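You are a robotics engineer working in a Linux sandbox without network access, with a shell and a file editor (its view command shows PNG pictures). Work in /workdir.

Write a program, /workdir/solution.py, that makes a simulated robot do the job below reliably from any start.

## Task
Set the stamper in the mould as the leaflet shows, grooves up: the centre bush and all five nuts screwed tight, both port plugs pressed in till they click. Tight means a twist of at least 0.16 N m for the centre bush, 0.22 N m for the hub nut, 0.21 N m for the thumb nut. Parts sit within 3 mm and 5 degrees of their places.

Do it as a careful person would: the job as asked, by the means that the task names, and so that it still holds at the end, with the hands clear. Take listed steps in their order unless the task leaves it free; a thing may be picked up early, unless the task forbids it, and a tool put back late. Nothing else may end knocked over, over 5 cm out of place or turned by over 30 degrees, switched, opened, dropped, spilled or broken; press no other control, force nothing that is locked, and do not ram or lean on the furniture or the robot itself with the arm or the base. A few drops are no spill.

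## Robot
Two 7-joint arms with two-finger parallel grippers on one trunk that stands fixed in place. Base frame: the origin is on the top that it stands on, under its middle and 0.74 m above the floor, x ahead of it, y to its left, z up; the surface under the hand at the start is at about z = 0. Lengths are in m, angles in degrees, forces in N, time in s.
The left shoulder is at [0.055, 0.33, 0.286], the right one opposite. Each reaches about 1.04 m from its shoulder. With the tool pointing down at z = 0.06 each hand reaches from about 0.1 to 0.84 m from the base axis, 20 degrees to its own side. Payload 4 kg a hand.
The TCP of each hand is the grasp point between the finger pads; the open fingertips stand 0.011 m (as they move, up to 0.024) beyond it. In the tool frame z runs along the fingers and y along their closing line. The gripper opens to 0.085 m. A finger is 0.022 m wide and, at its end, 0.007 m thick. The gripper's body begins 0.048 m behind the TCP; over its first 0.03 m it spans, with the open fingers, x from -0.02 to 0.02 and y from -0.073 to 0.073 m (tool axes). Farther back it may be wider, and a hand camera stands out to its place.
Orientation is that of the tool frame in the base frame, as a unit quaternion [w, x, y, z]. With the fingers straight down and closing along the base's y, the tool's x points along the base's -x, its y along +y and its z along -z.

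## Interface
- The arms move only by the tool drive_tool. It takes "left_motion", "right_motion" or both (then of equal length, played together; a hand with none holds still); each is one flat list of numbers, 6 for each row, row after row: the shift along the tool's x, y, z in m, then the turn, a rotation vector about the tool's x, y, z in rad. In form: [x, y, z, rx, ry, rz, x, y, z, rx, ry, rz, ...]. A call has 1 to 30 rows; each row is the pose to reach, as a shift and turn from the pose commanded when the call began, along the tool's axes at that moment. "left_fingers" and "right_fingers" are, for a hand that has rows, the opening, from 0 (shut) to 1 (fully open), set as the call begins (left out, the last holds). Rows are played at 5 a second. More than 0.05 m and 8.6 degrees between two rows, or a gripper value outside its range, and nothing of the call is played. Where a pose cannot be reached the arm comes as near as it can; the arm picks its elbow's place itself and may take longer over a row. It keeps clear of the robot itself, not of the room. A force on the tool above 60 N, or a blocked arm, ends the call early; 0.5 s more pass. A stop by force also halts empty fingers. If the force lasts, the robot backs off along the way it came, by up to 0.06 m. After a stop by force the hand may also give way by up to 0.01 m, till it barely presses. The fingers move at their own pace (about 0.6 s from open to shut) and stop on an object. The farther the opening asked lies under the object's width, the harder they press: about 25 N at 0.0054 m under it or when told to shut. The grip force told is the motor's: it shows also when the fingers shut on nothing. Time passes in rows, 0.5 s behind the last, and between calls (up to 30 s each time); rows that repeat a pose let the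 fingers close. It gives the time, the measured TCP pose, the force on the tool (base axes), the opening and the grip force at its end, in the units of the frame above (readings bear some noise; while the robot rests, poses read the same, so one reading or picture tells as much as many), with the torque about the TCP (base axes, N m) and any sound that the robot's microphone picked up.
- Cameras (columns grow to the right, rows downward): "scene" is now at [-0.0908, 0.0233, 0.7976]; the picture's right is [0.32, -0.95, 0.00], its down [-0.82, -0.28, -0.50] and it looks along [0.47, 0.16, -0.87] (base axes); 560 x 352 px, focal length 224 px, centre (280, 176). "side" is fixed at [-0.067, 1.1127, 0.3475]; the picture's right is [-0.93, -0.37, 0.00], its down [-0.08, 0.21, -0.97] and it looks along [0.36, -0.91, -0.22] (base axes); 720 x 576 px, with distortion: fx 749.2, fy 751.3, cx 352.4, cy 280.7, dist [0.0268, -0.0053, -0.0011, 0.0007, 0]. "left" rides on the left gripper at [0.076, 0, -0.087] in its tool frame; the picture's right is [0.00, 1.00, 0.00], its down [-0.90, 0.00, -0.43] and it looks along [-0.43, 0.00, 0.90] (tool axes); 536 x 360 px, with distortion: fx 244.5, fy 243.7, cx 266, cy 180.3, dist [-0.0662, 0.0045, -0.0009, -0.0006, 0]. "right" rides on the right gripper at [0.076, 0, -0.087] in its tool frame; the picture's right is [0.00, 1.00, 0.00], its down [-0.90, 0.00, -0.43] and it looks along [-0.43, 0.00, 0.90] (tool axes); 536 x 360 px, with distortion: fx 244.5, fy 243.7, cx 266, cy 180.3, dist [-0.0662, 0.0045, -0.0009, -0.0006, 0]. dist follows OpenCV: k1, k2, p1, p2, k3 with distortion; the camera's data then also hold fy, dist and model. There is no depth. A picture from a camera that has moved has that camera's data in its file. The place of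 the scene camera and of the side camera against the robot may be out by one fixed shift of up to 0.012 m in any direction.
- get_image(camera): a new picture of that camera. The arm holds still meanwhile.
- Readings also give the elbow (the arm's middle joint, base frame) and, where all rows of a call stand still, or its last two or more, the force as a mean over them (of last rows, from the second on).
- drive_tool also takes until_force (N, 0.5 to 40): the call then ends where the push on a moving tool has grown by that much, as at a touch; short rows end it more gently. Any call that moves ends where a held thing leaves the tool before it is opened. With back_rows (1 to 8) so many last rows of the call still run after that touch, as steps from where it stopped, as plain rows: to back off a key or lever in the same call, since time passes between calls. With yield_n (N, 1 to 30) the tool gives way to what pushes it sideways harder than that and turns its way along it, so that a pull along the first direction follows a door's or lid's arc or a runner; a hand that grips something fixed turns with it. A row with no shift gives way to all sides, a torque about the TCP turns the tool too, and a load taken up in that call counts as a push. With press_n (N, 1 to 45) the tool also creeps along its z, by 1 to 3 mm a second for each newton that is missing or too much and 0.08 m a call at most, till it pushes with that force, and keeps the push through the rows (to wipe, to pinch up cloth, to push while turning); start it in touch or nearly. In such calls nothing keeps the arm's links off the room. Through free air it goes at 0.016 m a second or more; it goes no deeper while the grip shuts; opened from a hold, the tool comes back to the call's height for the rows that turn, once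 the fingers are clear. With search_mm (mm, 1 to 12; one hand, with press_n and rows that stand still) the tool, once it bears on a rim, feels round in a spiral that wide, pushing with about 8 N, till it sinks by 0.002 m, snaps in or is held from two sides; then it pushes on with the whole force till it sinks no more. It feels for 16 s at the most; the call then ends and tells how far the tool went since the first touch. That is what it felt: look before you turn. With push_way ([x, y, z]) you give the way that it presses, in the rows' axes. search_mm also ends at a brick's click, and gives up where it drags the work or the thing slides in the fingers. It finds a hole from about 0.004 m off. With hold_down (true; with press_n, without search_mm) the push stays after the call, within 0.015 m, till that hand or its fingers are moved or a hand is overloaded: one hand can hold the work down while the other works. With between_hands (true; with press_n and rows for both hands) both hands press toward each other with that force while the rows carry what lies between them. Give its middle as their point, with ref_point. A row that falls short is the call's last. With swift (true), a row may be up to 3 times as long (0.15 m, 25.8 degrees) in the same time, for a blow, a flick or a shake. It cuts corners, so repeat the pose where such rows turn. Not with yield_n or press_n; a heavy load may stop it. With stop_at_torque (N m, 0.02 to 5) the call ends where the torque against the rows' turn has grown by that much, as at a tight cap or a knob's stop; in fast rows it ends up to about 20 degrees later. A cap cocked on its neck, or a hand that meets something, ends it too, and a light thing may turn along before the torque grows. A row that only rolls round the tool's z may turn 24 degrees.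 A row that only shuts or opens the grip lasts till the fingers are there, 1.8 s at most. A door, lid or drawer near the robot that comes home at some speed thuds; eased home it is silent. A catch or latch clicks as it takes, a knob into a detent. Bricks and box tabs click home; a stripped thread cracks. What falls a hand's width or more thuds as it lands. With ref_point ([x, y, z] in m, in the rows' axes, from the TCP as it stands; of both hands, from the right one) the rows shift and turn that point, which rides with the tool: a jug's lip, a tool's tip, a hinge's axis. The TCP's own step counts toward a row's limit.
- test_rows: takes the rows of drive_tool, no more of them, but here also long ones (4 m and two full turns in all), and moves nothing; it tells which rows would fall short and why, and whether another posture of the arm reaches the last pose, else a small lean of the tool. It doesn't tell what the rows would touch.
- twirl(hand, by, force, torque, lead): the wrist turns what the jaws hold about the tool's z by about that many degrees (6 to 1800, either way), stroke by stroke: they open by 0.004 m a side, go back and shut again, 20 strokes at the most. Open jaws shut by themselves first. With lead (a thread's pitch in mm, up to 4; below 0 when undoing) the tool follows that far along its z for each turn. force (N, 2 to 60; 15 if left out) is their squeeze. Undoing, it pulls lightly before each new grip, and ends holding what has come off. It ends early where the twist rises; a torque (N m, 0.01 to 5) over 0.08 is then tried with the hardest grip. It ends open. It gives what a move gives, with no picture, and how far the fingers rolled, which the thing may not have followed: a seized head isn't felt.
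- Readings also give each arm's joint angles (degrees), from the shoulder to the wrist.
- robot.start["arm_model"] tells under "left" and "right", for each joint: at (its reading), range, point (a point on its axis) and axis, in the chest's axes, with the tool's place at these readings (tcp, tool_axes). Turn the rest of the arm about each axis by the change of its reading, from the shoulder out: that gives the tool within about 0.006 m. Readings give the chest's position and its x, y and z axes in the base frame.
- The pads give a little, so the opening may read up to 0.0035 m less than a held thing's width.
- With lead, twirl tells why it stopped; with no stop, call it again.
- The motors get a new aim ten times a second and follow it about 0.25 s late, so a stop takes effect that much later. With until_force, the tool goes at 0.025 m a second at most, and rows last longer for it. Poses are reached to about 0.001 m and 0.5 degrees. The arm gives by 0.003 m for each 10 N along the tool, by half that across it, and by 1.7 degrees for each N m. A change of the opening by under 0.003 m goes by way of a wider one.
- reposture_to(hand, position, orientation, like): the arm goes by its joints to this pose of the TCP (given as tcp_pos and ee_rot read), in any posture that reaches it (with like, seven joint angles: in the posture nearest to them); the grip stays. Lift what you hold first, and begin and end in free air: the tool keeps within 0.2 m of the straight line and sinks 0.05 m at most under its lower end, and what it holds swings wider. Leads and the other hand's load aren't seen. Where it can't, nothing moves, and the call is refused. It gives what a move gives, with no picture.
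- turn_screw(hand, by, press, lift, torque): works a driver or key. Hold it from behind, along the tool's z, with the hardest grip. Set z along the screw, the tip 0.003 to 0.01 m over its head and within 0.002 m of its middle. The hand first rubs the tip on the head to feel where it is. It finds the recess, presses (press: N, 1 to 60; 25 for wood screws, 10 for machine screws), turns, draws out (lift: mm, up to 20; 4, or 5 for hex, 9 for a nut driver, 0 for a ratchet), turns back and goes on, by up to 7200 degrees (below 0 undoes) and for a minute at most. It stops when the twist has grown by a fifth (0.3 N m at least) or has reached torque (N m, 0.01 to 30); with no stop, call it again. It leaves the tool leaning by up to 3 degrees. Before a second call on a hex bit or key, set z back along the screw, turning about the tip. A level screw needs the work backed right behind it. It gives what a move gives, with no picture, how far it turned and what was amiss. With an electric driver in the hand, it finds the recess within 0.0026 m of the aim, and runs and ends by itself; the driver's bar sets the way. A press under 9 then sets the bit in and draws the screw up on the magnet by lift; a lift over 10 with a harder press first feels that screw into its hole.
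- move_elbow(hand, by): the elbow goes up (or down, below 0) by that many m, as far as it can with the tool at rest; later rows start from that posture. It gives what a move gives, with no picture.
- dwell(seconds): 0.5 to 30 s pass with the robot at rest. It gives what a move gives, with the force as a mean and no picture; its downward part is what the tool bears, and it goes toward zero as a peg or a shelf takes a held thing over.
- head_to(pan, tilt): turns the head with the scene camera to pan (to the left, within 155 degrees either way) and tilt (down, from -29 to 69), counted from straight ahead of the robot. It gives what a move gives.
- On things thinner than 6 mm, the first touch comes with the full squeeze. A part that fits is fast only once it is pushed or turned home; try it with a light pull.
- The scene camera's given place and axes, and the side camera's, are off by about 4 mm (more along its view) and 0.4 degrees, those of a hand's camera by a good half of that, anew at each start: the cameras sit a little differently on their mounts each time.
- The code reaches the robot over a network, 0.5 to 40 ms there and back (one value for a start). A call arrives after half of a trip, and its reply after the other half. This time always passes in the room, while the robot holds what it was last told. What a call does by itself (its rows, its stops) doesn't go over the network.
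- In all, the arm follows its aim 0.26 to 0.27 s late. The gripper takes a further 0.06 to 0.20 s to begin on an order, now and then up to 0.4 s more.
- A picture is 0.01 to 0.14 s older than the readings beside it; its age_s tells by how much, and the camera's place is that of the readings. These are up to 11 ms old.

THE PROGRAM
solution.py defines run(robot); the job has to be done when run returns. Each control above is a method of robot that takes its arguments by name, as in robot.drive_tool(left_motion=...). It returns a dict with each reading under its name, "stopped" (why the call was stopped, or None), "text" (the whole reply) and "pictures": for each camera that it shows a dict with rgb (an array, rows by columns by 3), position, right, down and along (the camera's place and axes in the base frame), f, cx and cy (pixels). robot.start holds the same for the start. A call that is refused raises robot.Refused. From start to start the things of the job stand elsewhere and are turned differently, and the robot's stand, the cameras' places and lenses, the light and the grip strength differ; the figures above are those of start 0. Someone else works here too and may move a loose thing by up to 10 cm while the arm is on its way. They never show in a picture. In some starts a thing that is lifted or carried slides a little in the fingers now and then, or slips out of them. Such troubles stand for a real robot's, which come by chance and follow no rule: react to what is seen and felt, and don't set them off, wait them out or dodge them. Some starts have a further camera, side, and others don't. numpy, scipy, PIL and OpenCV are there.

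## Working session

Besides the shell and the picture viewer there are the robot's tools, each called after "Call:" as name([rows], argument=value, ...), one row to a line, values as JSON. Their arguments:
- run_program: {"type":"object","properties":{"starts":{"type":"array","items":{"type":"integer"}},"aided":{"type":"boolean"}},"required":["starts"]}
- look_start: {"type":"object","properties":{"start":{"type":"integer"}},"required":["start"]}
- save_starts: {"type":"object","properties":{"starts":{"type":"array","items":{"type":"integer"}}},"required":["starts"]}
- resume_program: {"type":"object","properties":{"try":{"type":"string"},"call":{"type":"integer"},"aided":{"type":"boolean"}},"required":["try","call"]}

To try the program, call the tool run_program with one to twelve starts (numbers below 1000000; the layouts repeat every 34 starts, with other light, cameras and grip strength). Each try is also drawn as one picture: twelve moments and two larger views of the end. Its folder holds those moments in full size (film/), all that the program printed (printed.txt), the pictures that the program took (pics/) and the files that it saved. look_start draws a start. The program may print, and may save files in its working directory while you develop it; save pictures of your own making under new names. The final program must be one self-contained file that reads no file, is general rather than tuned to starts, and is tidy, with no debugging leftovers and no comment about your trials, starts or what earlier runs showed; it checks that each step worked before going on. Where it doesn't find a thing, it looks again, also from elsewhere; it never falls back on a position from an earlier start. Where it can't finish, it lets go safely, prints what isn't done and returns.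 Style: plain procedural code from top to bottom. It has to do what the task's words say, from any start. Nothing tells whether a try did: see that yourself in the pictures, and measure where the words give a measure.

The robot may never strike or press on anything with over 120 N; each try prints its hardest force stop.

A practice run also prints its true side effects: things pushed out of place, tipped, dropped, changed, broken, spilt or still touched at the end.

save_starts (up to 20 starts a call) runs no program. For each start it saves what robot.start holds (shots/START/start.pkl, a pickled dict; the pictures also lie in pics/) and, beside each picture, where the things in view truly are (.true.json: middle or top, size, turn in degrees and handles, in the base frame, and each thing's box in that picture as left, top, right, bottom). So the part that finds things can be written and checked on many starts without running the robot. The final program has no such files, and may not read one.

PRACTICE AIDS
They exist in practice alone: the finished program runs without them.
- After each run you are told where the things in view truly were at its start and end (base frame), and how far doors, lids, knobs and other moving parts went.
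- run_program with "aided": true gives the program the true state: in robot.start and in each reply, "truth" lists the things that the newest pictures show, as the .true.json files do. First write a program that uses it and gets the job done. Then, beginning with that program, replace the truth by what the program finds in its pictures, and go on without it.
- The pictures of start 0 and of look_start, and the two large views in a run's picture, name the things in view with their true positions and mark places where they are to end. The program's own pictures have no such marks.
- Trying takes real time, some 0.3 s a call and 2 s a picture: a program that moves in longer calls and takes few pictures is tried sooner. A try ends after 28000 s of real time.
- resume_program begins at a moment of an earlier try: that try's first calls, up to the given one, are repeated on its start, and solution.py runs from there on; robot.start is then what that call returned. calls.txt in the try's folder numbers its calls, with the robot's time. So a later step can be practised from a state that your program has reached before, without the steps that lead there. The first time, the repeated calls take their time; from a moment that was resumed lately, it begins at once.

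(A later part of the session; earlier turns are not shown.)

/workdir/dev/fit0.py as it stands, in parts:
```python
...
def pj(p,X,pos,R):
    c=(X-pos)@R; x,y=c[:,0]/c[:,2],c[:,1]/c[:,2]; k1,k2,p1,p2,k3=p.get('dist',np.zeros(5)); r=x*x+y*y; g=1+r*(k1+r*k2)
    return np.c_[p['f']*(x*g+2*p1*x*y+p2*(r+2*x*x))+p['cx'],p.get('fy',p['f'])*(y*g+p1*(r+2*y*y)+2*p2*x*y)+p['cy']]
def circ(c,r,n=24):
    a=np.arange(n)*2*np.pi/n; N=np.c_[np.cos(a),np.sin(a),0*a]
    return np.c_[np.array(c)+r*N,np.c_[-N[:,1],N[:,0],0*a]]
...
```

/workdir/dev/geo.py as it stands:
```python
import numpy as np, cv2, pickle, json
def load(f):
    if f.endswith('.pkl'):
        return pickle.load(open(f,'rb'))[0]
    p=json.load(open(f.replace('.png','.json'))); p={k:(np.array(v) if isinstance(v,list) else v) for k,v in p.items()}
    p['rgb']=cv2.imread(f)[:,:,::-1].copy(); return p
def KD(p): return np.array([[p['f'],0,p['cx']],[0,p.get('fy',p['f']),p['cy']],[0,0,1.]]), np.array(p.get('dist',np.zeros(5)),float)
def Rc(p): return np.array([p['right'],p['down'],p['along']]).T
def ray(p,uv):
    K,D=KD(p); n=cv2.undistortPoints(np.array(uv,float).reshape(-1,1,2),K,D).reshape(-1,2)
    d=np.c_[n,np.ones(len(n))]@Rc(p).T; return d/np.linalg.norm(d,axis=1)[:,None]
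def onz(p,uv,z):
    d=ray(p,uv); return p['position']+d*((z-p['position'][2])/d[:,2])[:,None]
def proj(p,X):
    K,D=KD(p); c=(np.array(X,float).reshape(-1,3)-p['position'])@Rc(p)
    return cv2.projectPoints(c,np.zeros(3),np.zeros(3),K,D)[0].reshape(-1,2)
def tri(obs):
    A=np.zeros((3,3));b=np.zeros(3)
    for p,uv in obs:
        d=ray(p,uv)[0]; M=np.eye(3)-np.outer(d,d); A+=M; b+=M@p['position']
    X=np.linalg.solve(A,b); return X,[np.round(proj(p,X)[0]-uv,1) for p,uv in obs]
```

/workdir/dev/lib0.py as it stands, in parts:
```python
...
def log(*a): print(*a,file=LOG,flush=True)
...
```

View /tmp/m3.png

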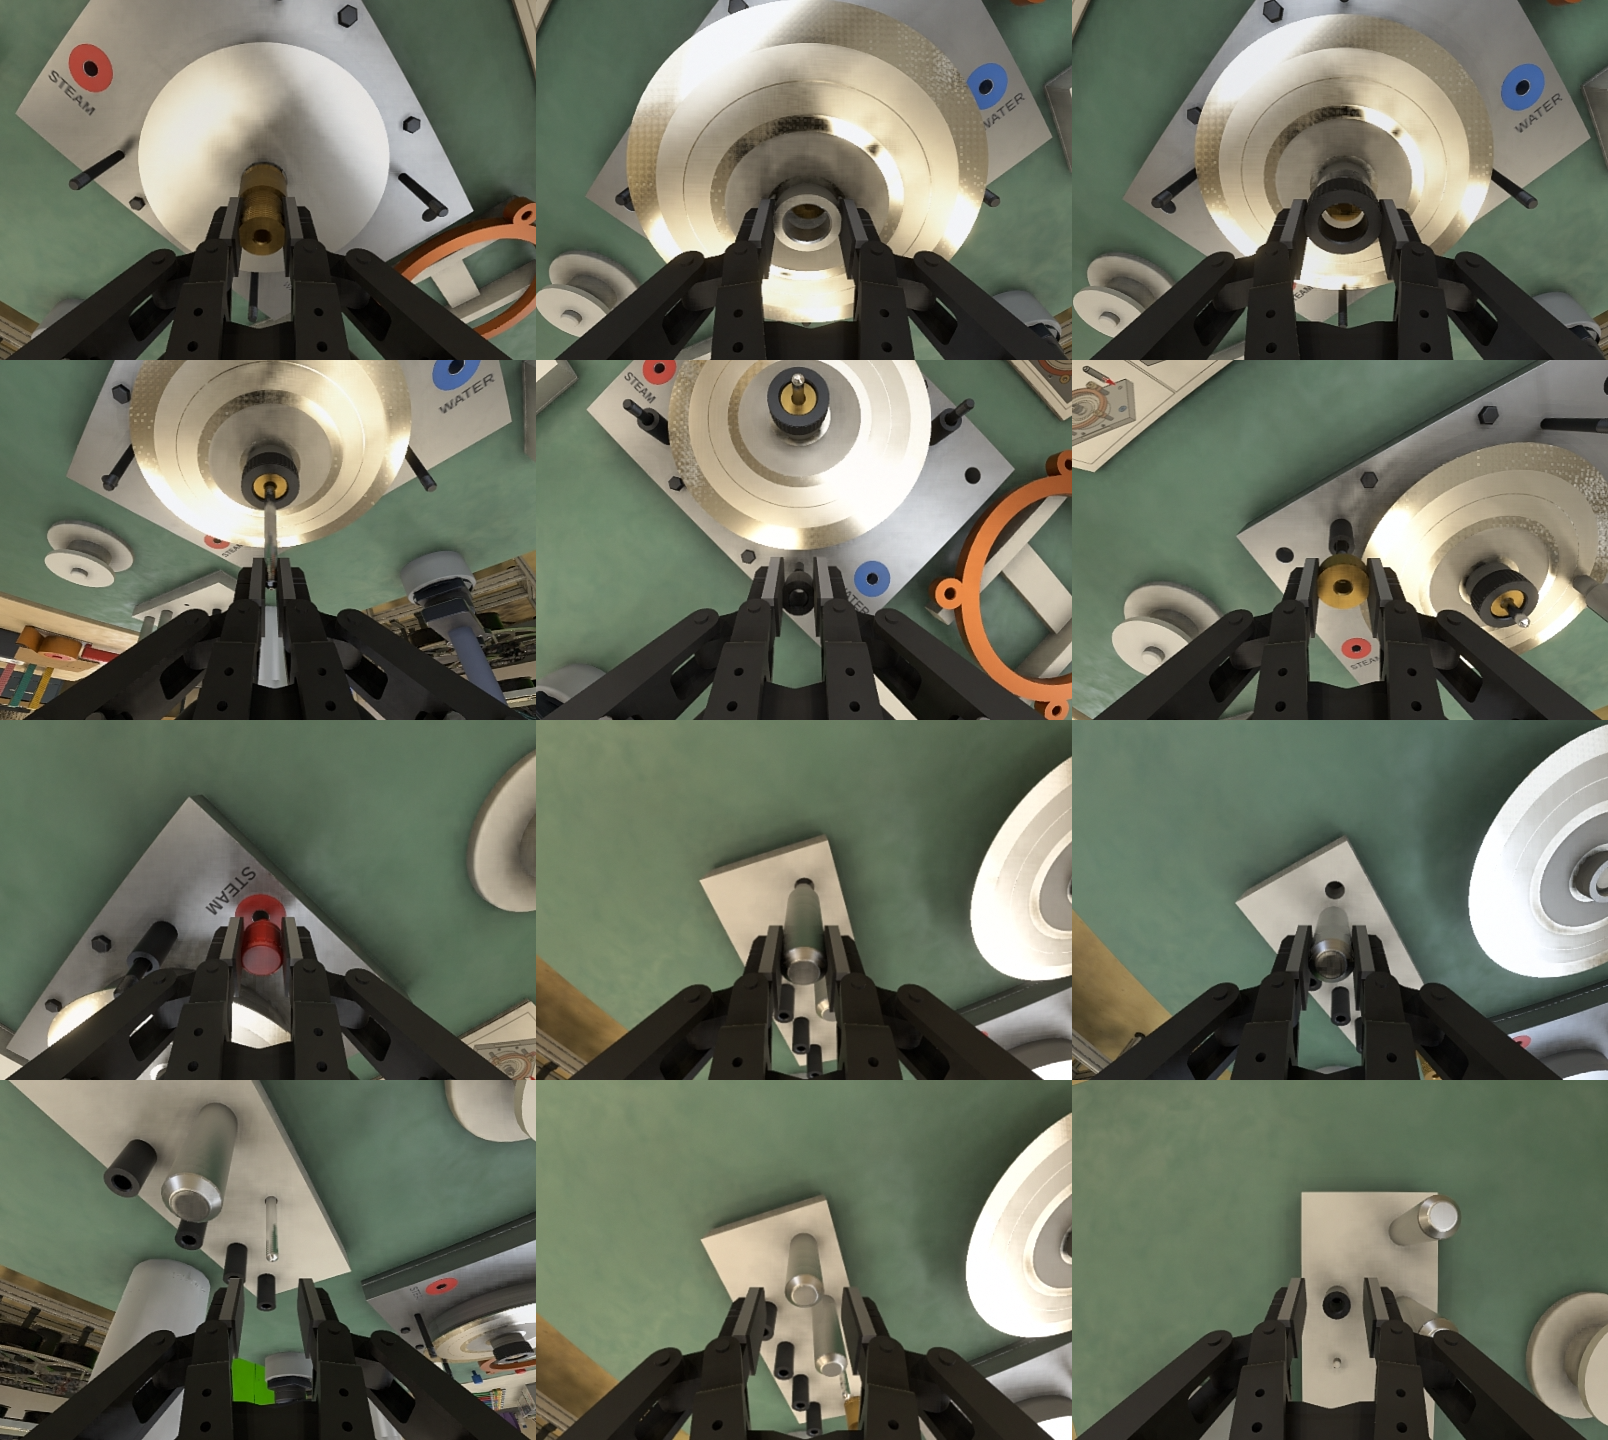

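```bash
cd /workdir; cat > dev/col0.py <<'E'
from fit0 import *
import glob
S={}
for d in sorted(glob.glob('/workdir/runs/014_*')):
  for cam,fs in (('scene',['scene1']),('left',['sleft0','sleft1','sleft2','left0','left1','left2']),('right',['sright1','sright2','right0','right1','right2'])):
    mats=[]
    for f in fs:
        p,r=pickle.load(open(f'{d}/{f}.pkl','rb')); im=cv2.GaussianBlur(p['rgb'].astype(np.float32),(0,0),0.7)+6; L=np.log(im)
        g=(L[...,1]-L[...,0]>0.08)&(L[...,1]-L[...,2]>0.0)&(im[...,1]>50); m=np.median(L[g],0); mats.append([m[0]-m[1],m[2]-m[1],np.exp(m[1])/100])
        if cam=='scene': continue
        L=L-m
        def add(n,X):
            uv=proj(p,X).round().astype(int)
            for u,v in uv:
                if 0<=u<536 and 0<=v<195: S.setdefault(n,[]).append([L[v,u,0]-L[v,u,1],L[v,u,2]-L[v,u,1],L[v,u].max()])
        T=r['truth']
        for t in T:
            c=np.array(t['centre']); top=t['foot_top_z'][1]; n=t['name']
            if n=='clamp ring': add(n,circ([*c[:2],top],.097,12)[:,:3]); 
            if n=='thumb nut': add(n,circ([*c[:2],top],.009,6)[:,:3])
            if n=='hub nut': add(n,circ([*c[:2],top],.016,6)[:,:3])
            if n in('centre bush','red port plug','spacer sleeve','guide pillar'): add(n,circ(c+[0,0,.005],.003,6)[:,:3])
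            if n=='nickel stamper': add(n,circ([*c[:2],.046],.09,12)[:,:3]); add('mat',circ([c[0],c[1]+.17,0],.03,12)[:,:3])
        tn=[np.array(t['centre']) for t in T if t['name']=='thumb nut']; add('tray',circ([*(tn[3]+(tn[3]-tn[2])*.85)[:2],.026],.008,6)[:,:3])
    if d[-1] in '0269': print(d[-7:],cam,np.mean(mats,0),np.std(mats,0))
for n,v in S.items(): print('%-15s'%n,len(v),*[np.percentile(np.array(v)[:,k],[2,15,50,85,98]) for k in range(3)])
E
cd dev; python3 col0.py; cd ..; for s in 4 6 9 20 26; do grep -a '^\[(' runs/014_start$s/log.txt; done; grep -a -B2 -A3 'left the tool' runs/014_start6/log.txt | cut -c1-400
```

```text
_start0 scene [-0.17 -0.18  1.1 ] [0. 0. 0.]
_start0 left [-0.15 -0.22  1.15] [0.01 0.01 0.05]
_start0 right [-0.18 -0.14  1.1 ] [0.01 0.01 0.07]
_start2 scene [-0.19 -0.17  1.09] [0. 0. 0.]
_start2 left [-0.18 -0.16  1.19] [0.01 0.01 0.07]
_start2 right [-0.19 -0.15  1.21] [0.01 0.   0.07]
start20 scene [-0.21 -0.1   1.  ] [0. 0. 0.]
start20 left [-0.21 -0.12  1.26] [0.01 0.01 0.11]
start20 right [-0.22 -0.1   1.26] [0.01 0.01 0.05]
start26 scene [-0.15 -0.17  1.18] [0. 0. 0.]
start26 left [-0.2  -0.15  1.06] [0.01 0.01 0.04]
start26 right [-0.15 -0.18  0.99] [0.01 0.01 0.03]
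start32 scene [-0.18 -0.18  1.28] [0. 0. 0.]
start32 left [-0.21 -0.16  1.23] [0.01 0.02 0.07]
start32 right [-0.18 -0.18  1.12] [0.01 0.01 0.04]
_start6 scene [-0.19 -0.22  1.06] [0. 0. 0.]
_start6 left [-0.16 -0.22  1.09] [0.01 0.01 0.05]
_start6 right [-0.14 -0.23  1.06] [0.01 0.01 0.05]
_start9 scene [-0.21 -0.16  1.14] [0. 0. 0.]
_start9 left [-0.22 -0.13  1.13] [0.01 0.01 0.04]
_start9 right [-0.22 -0.13  1.16] [0.01 0.01 0.08]
nickel stamper  241 [0.14 0.2  0.25 0.29 0.34] [-0.19 -0.06  0.    0.16  0.23] [0.15 0.3  0.59 0.94 1.01]
mat             275 [-0.01  0.    0.01  0.04  0.08] [-0.03 -0.02 -0.    0.01  0.03] [-0.09 -0.03  0.04  0.12  0.19]
clamp ring      208 [0.65 0.74 0.78 0.8  0.82] [-0.61 -0.57 -0.51 -0.41 -0.25] [0.3  0.41 0.58 0.76 0.94]
hub nut         12 [0.2  0.2  0.21 0.24 0.24] [0.07 0.09 0.1  0.12 0.13] [-0.83 -0.75 -0.35 -0.08  0.6 ]
thumb nut       13 [0.37 0.39 0.42 0.44 0.45] [-0.51 -0.49 -0.44 -0.4  -0.39] [0.21 0.24 0.35 0.51 0.51]
red port plug   45 [0.88 1.06 1.22 1.32 1.42] [-0.07 -0.04  0.04  0.09  0.14] [-0.04  0.09  0.49  0.69  0.83]
tray            6 [0.22 0.22 0.22 0.23 0.23] [0.09 0.09 0.09 0.09 0.09] [0.73 0.74 0.78 0.78 0.79]
guide pillar    42 [0.06 0.11 0.16 0.2  0.21] [-0.02  0.    0.02  0.04  0.04] [-0.27 -0.15 -0.02  0.17  0.2 ]
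spacer sleeve   6 [0.2  0.2  0.2  0.21 0.21] [0.09 0.09 0.13 0.14 0.15] [0.48 0.53 0.75 0.89 0.93]
[(1, 0, 20, 0), (1, 1, 19, 0), (1, 0, 20, 0), (1, 1, 20, 0), (1, 0, 19, 0), (0, 0, 19, 0), (0, 1, 19, 0)]
[(10, 1, 40, 0), (11, 0, 41, 0), (11, 1, 41, 0), (11, 0, 44, 0), (12, 0, 43, 0), (11, 0, 44, 0), (12, 0, 45, 0)]
[(1, 0, 21, 0), (1, 0, 21, 0), (1, 1, 21, 0), (2, 0, 21, 0), (1, 1, 21, 0), (1, 0, 21, 0), (1, 1, 21, 0)]
[(1, 0, 73, 0), (327, -414, 114, 0), (2, 1, 116, 0), (327, -414, 116, 0), (3, 1, 116, 0), (325, -415, 115, 0), (2, 1, 117, 0)]
[(1, -1, 20, 0), (1, -1, 20, 0), (1, 0, 20, 0), (1, -1, 20, 0), (1, 0, 20, 0), (2, -1, 20, 0), (1, 0, 20, 0)]
[(0, 0, 43, 0), (1, 0, 42, 0), (-6, 0, 43, 13), (-6, 0, 43, 13), (-6, -1, 42, 15), (-6, 0, 43, 15), (-6, 0, 42, 15)]
[(0, 0, 21, 0), (0, 0, 21, 0), (1, 0, 21, 0), (0, 0, 20, 0), (0, 1, 20, 0), (0, 1, 21, 0), (0, 1, 21, 0)]
[(1, 1, 42, 1), (1, 0, 43, 0), (0, 1, 43, 3), (-1, 0, 42, 3), (-3, 1, 42, 11), (-4, 1, 42, 11), (-4, 1, 42, 13)]
[(1, 1, 20, 0), (1, 0, 20, 0), (0, 1, 21, 0), (0, 1, 20, 0), (-1, 1, 21, 0), (0, 1, 22, 0), (0, 1, 21, 0)]
[(0, 1, 43, 1), (0, 1, 43, 1), (0, 1, 42, 1), (0, 0, 42, 1), (-1, 0, 42, 1), (-1, 0, 45, 0), (0, 0, 45, 0)]
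moved []
grip tcp_pos=[0.2461, 0.6173, 0.0957] wrist_force=[0.0, -0.4, 0.4] moment=[0.02, -0.02, -0.01] finger_gap=0.0214 grip_force=32.3 t=124.1 [([0.246, 0.617, 0.053], 76.0, 0)]
   ! ['stopped in row 1 (left hand): the held thing left the tool; the commanded pose is now the measured one']
lift tcp_pos=[0.2459, 0.6174, 0.1262] wrist_force=[-0.2, -0.2, -0.3] moment=[0.05, -0.03, -0.03] finger_gap=0.0 grip_force=26.2 t=126.7 [([0.245, 0.617, 0.053], 82.0, 0)]
[(1, 0, 73, 0), (327, -414, 114, 0), (2, 1, 116, 0), (327, -414, 116, 0), (3, 1, 116, 0), (325, -415, 115, 0), (2, 1, 117, 0)]
over tcp_pos=[0.2449, 0.617, 0.1219] wrist_force=[-0.8, -1.4, 7.8] moment=[-0.06, 0.02, 0.01] finger_gap=0.0 grip_force=22.3 t=153.9 [([0.245, 0.617, 0.053], 82.0, 0)]
```

```bash
cd /workdir; cat runs/*/log.txt runs/*/printed.txt 2>/dev/null | grep -a -o -E "(stopped in row[^']*|[^'\[]*out of reach[^']*|would [^']*|STOP.*)" | sed 's/[0-9.]\+/N/g; s/left\|right/H/g' | cut -c1-330 | sort | uniq -c | sort -rn | head -20; grep -a -h twirl runs/013_start1/log.txt | tail -2 | cut -c1-900; grep -a -h "row's line" runs/013_start1/log.txt | head -1; head -12 runs/014_start0/calls.txt | cut -c1-200; python3 - <<'E'
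import pickle
s=pickle.load(open('/workdir/shots/0/start.pkl','rb')); print({k:(v if k!='rgb' else 0) for k,v in s['pictures']['left'].items()}); print(s['left_ee_rot'],s['left_tcp_pos'])
import numpy as np
for i in range(0,34,5):
    s=pickle.load(open(f'/workdir/shots/{i}/start.pkl','rb')); print(s['chest position'],s['chest axes'][0],s['arm_model']['left']['point'][0],s['left_tcp_pos'],s['right_tcp_pos'],s['left_joint angles'],s['right_joint angles'][6],s['head pan, tilt'])
E
```

```text
     32 stopped in row N (H hand): the force on the tool changed by as much as was asked; the commanded pose now lies on the row
      7 H hand out of reach, approached as far as the arm can: row N (row N: the arm would meet the other arm; short by N m and N degrees)
      6 stopped in row N (H hand): it sank and bears again, or is held from two sides; the commanded pose is now the measured one
      4 would fall short
      4 H hand out of reach, approached as far as the arm can: row N (row N: joint N at its end (N is at the shoulder); short by N m and N degrees)
      3 "H hand out of reach, approached as far as the arm can: row N (row N: the arm would meet the robot
      2 would meet the robot
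      1 stopped in row N (H hand): the held thing H the tool; the commanded pose is now the measured one
      1 stopped in row N (H hand): the force on the tool passed its limit at N N (the readings are from after the stop); the commanded pose is now the measured one
      1 H hand out of reach, approached as far as the arm can: row N (row N: joint N, N at its end (N is at the shoulder); short by N m and N degrees)
twirl {'by': 1500, 'force': 15, 'torque': 0.35, 'lead': 1.5} 99 tcp_pos=[0.4407, 0.1122, 0.0973] wrist_force=[0.2, 0.1, 0.3] moment=[-0.02, -0.03, 0.01] finger_gap=0.0387 grip_force=0.0 t=736.4 167.5 {'stopped': None, 'stops so far': '2, the hardest at 60 N', 'fingers rolled': 900.0, 'strokes': 6} [([0.441, 0.112, 0.08], 93.0, 0)]
twirl {'by': 1500, 'force': 15, 'torque': 0.35, 'lead': 1.5} 50 tcp_pos=[0.4415, 0.1122, 0.0963] wrist_force=[-0.4, 0.3, 0.0] moment=[-0.03, 0.01, -0.01] finger_gap=0.0387 grip_force=0.0 t=775.9 107.9 {'stopped': 'the twist at the wrist rose to the torque asked for', 'stops so far': '2, the hardest at 60 N', 'fingers rolled': 329.0, 'strokes': 4} [([0.441, 0.112, 0.079], 120.0, 0)]
   ! ['stops so far: 2, the hardest at 60 N', "stopped in row 11 (right hand): the force on the tool changed by as much as was asked; the commanded pose now lies on the row's line, as far along as the tool got"]
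1 0.0 s get_image
2 0.1 s get_image
3 2.9 s drive_tool
4 9.6 s drive_tool
5 11.1 s drive_tool
6 11.1 s get_image
7 13.5 s drive_tool
8 13.5 s get_image
9 16.1 s drive_tool
10 16.1 s get_image
11 18.4 s drive_tool
12 18.5 s get_image
{'position': array([-0.0134,  0.6769,  0.4579]), 'right': array([-1.5e-03,  1.0e+00,  9.0e-04]), 'down': array([0.9033, 0.001 , 0.429 ]), 'along': array([ 0.429 ,  0.0015, -0.9033]), 'f': 244.5, 'cx': 266.0, 'cy': 180.3, 'fy': 243.7, 'dist': array([-0.0662,  0.0045, -0.0009, -0.0006,  0.    ]), 'model': 'radial', 'age_s': 0.056, 'rgb': 0}
[0.0, 0.0, 1.0, 0.0] [0.0619, 0.6766, 0.3709]
[-0.0, 0.0, 0.2858] [1.0, 0.0004, 0.0] [0.06, 0.33, -0.1283] [0.0619, 0.6766, 0.3709] [0.3757, 0.018, 0.3639] [-86.0, 4.4, 4.3, 90.1, -0.3, 85.5, -89.7] 132.9 [18.6, 60.2]
[-0.0, 0.0001, 0.2859] [1.0, 0.0, 0.0] [0.06, 0.33, -0.1283] [0.4299, 0.4567, 0.3456] [0.3732, 0.0472, 0.3214] [14.1, 12.3, 42.1, 88.2, -8.3, 82.7, -151.6] 129.7 [6.6, 60.4]
[0.0001, -0.0001, 0.2858] [1.0, 0.0004, 0.0] [0.06, 0.33, -0.1283] [0.4587, -0.0304, 0.3813] [0.4074, -0.4766, 0.3614] [36.3, 33.4, -13.2, 47.6, 7.3, 99.6, 133.8] -146.4 [-16.0, 61.8]
[0.0, -0.0001, 0.2858] [1.0, 0.0004, 0.0] [0.06, 0.33, -0.1283] [0.3648, 0.0926, 0.3443] [0.4615, -0.2874, 0.3196] [24.2, 11.2, -16.8, 87.6, 3.3, 81.7, 138.8] 139.5 [-12.0, 60.2]
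[0.0, -0.0, 0.2861] [1.0, 0.0, 0.0] [0.06, 0.33, -0.1283] [0.3688, 0.5072, 0.3714] [0.3728, 0.0507, 0.3063] [-4.0, 5.6, 29.4, 89.3, -2.7, 85.8, -146.5] 131.3 [18.8, 63.1]
[-0.0001, -0.0001, 0.2857] [1.0, 0.0004, 0.0] [0.06, 0.33, -0.1283] [0.5421, -0.0394, 0.2922] [0.062, -0.6746, 0.3668] [38.6, 44.1, 3.5, 43.3, -2.4, 92.6, 143.8] -90.4 [-26.6, 60.8]
[-0.0001, 0.0001, 0.2857] [1.0, 0.0004, 0.0] [0.06, 0.33, -0.1283] [0.3645, 0.0918, 0.3351] [0.4575, -0.2937, 0.2852] [24.6, 11.4, -16.4, 89.0, 3.3, 80.1, 138.7] 134.8 [-20.4, 50.0]
```

```bash
mkdir -p /workdir/src && cd /workdir && cat > dev/ortho.py <<'E'
from fit0 import *
def ortho(p,c,yaw,z,hx,hy,res=0.0004):
    xs=np.arange(-hx,hx,res); ys=np.arange(hy,-hy,-res); X,Y=np.meshgrid(xs,ys); a=np.radians(yaw)
    P=np.c_[c[0]+X.ravel()*np.cos(a)-Y.ravel()*np.sin(a),c[1]+X.ravel()*np.sin(a)+Y.ravel()*np.cos(a),np.full(X.size,z)]
    uv=pj(p,P,p['position'],Rc(p)).reshape(*X.shape,2).astype(np.float32)
    im=cv2.remap(p['rgb'],uv[...,0],uv[...,1],cv2.INTER_CUBIC)
    for x in np.arange(-.14,.141,.01):
        for y in np.arange(-.14,.141,.01): cv2.circle(im,(int(round((x+hx)/res)),int(round((hy-y)/res))),2 if abs(round(x*100))%5==0 and abs(round(y*100))%5==0 else 0,(255,0,255),-1)
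    return im
def corr(p,c):
    R=Rc(p); p['position']=p['position']+R@np.array(c[:3])/1000; R=R@Rot.from_rotvec(np.array(c[3:])/1000).as_matrix(); p['right'],p['down'],p['along']=R.T; return p
if __name__=='__main__':
    CL=[-2.07,2.94,-4.58,-0.46,-2.76,-1.98];CR=[2.32,2.76,-4.11,-6.32,-1.35,1.78]
    T=json.load(open('/workdir/shots/1/pics/000_scene.true.json'))['things']
    for t in T: print(t['name'],t['centre'],t['yaw'])
    m=lambda n: np.mean([t['centre'] for t in T if t['name']==n],0); y=lambda n:[t['yaw'] for t in T if t['name']==n][0]
    d='/workdir/runs/004_start1/'
    a=ortho(corr(load(d+'b2.pkl'),CL),m('spacer sleeve'),y('spacer sleeve'),.026,.16,.09)
    b=ortho(corr(load(d+'b7.pkl'),CR),m('thumb nut'),y('thumb nut'),.026,.16,.09)
    c=ortho(corr(load(d+'b6.pkl'),CR),m('clamp ring'),y('clamp ring'),.037,.16,.13)
    e=ortho(corr(load(d+'b1.pkl'),CL),m('nickel stamper'),0,.046,.16,.13)
    cv2.imwrite('/tmp/m.png',np.vstack([np.hstack([a,b]),np.hstack([c,e])])[...,::-1])
E
cd dev; python3 ortho.py
```

```text
guide pillar [0.259, 0.482, 0.053] 81.0
guide pillar [0.249, 0.423, 0.053] 81.0
nickel stamper [0.421, 0.343, 0.051] 87.0
centre pin [0.239, 0.364, 0.042] 81.0
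clamp ring [0.433, -0.243, 0.031] -90.0
spacer sleeve [0.201, 0.441, 0.042] 81.0
spacer sleeve [0.193, 0.391, 0.042] 81.0
spacer sleeve [0.185, 0.342, 0.042] 81.0
spacer sleeve [0.177, 0.293, 0.042] 81.0
centre bush [0.236, 0.283, 0.053] -11.0
hub nut [0.233, -0.234, 0.033] 85.0
thumb nut [0.186, -0.18, 0.034] 85.0
thumb nut [0.181, -0.23, 0.034] 85.0
thumb nut [0.177, -0.279, 0.034] 85.0
thumb nut [0.173, -0.329, 0.034] 85.0
red port plug [0.414, -0.421, 0.017] -57.0
```

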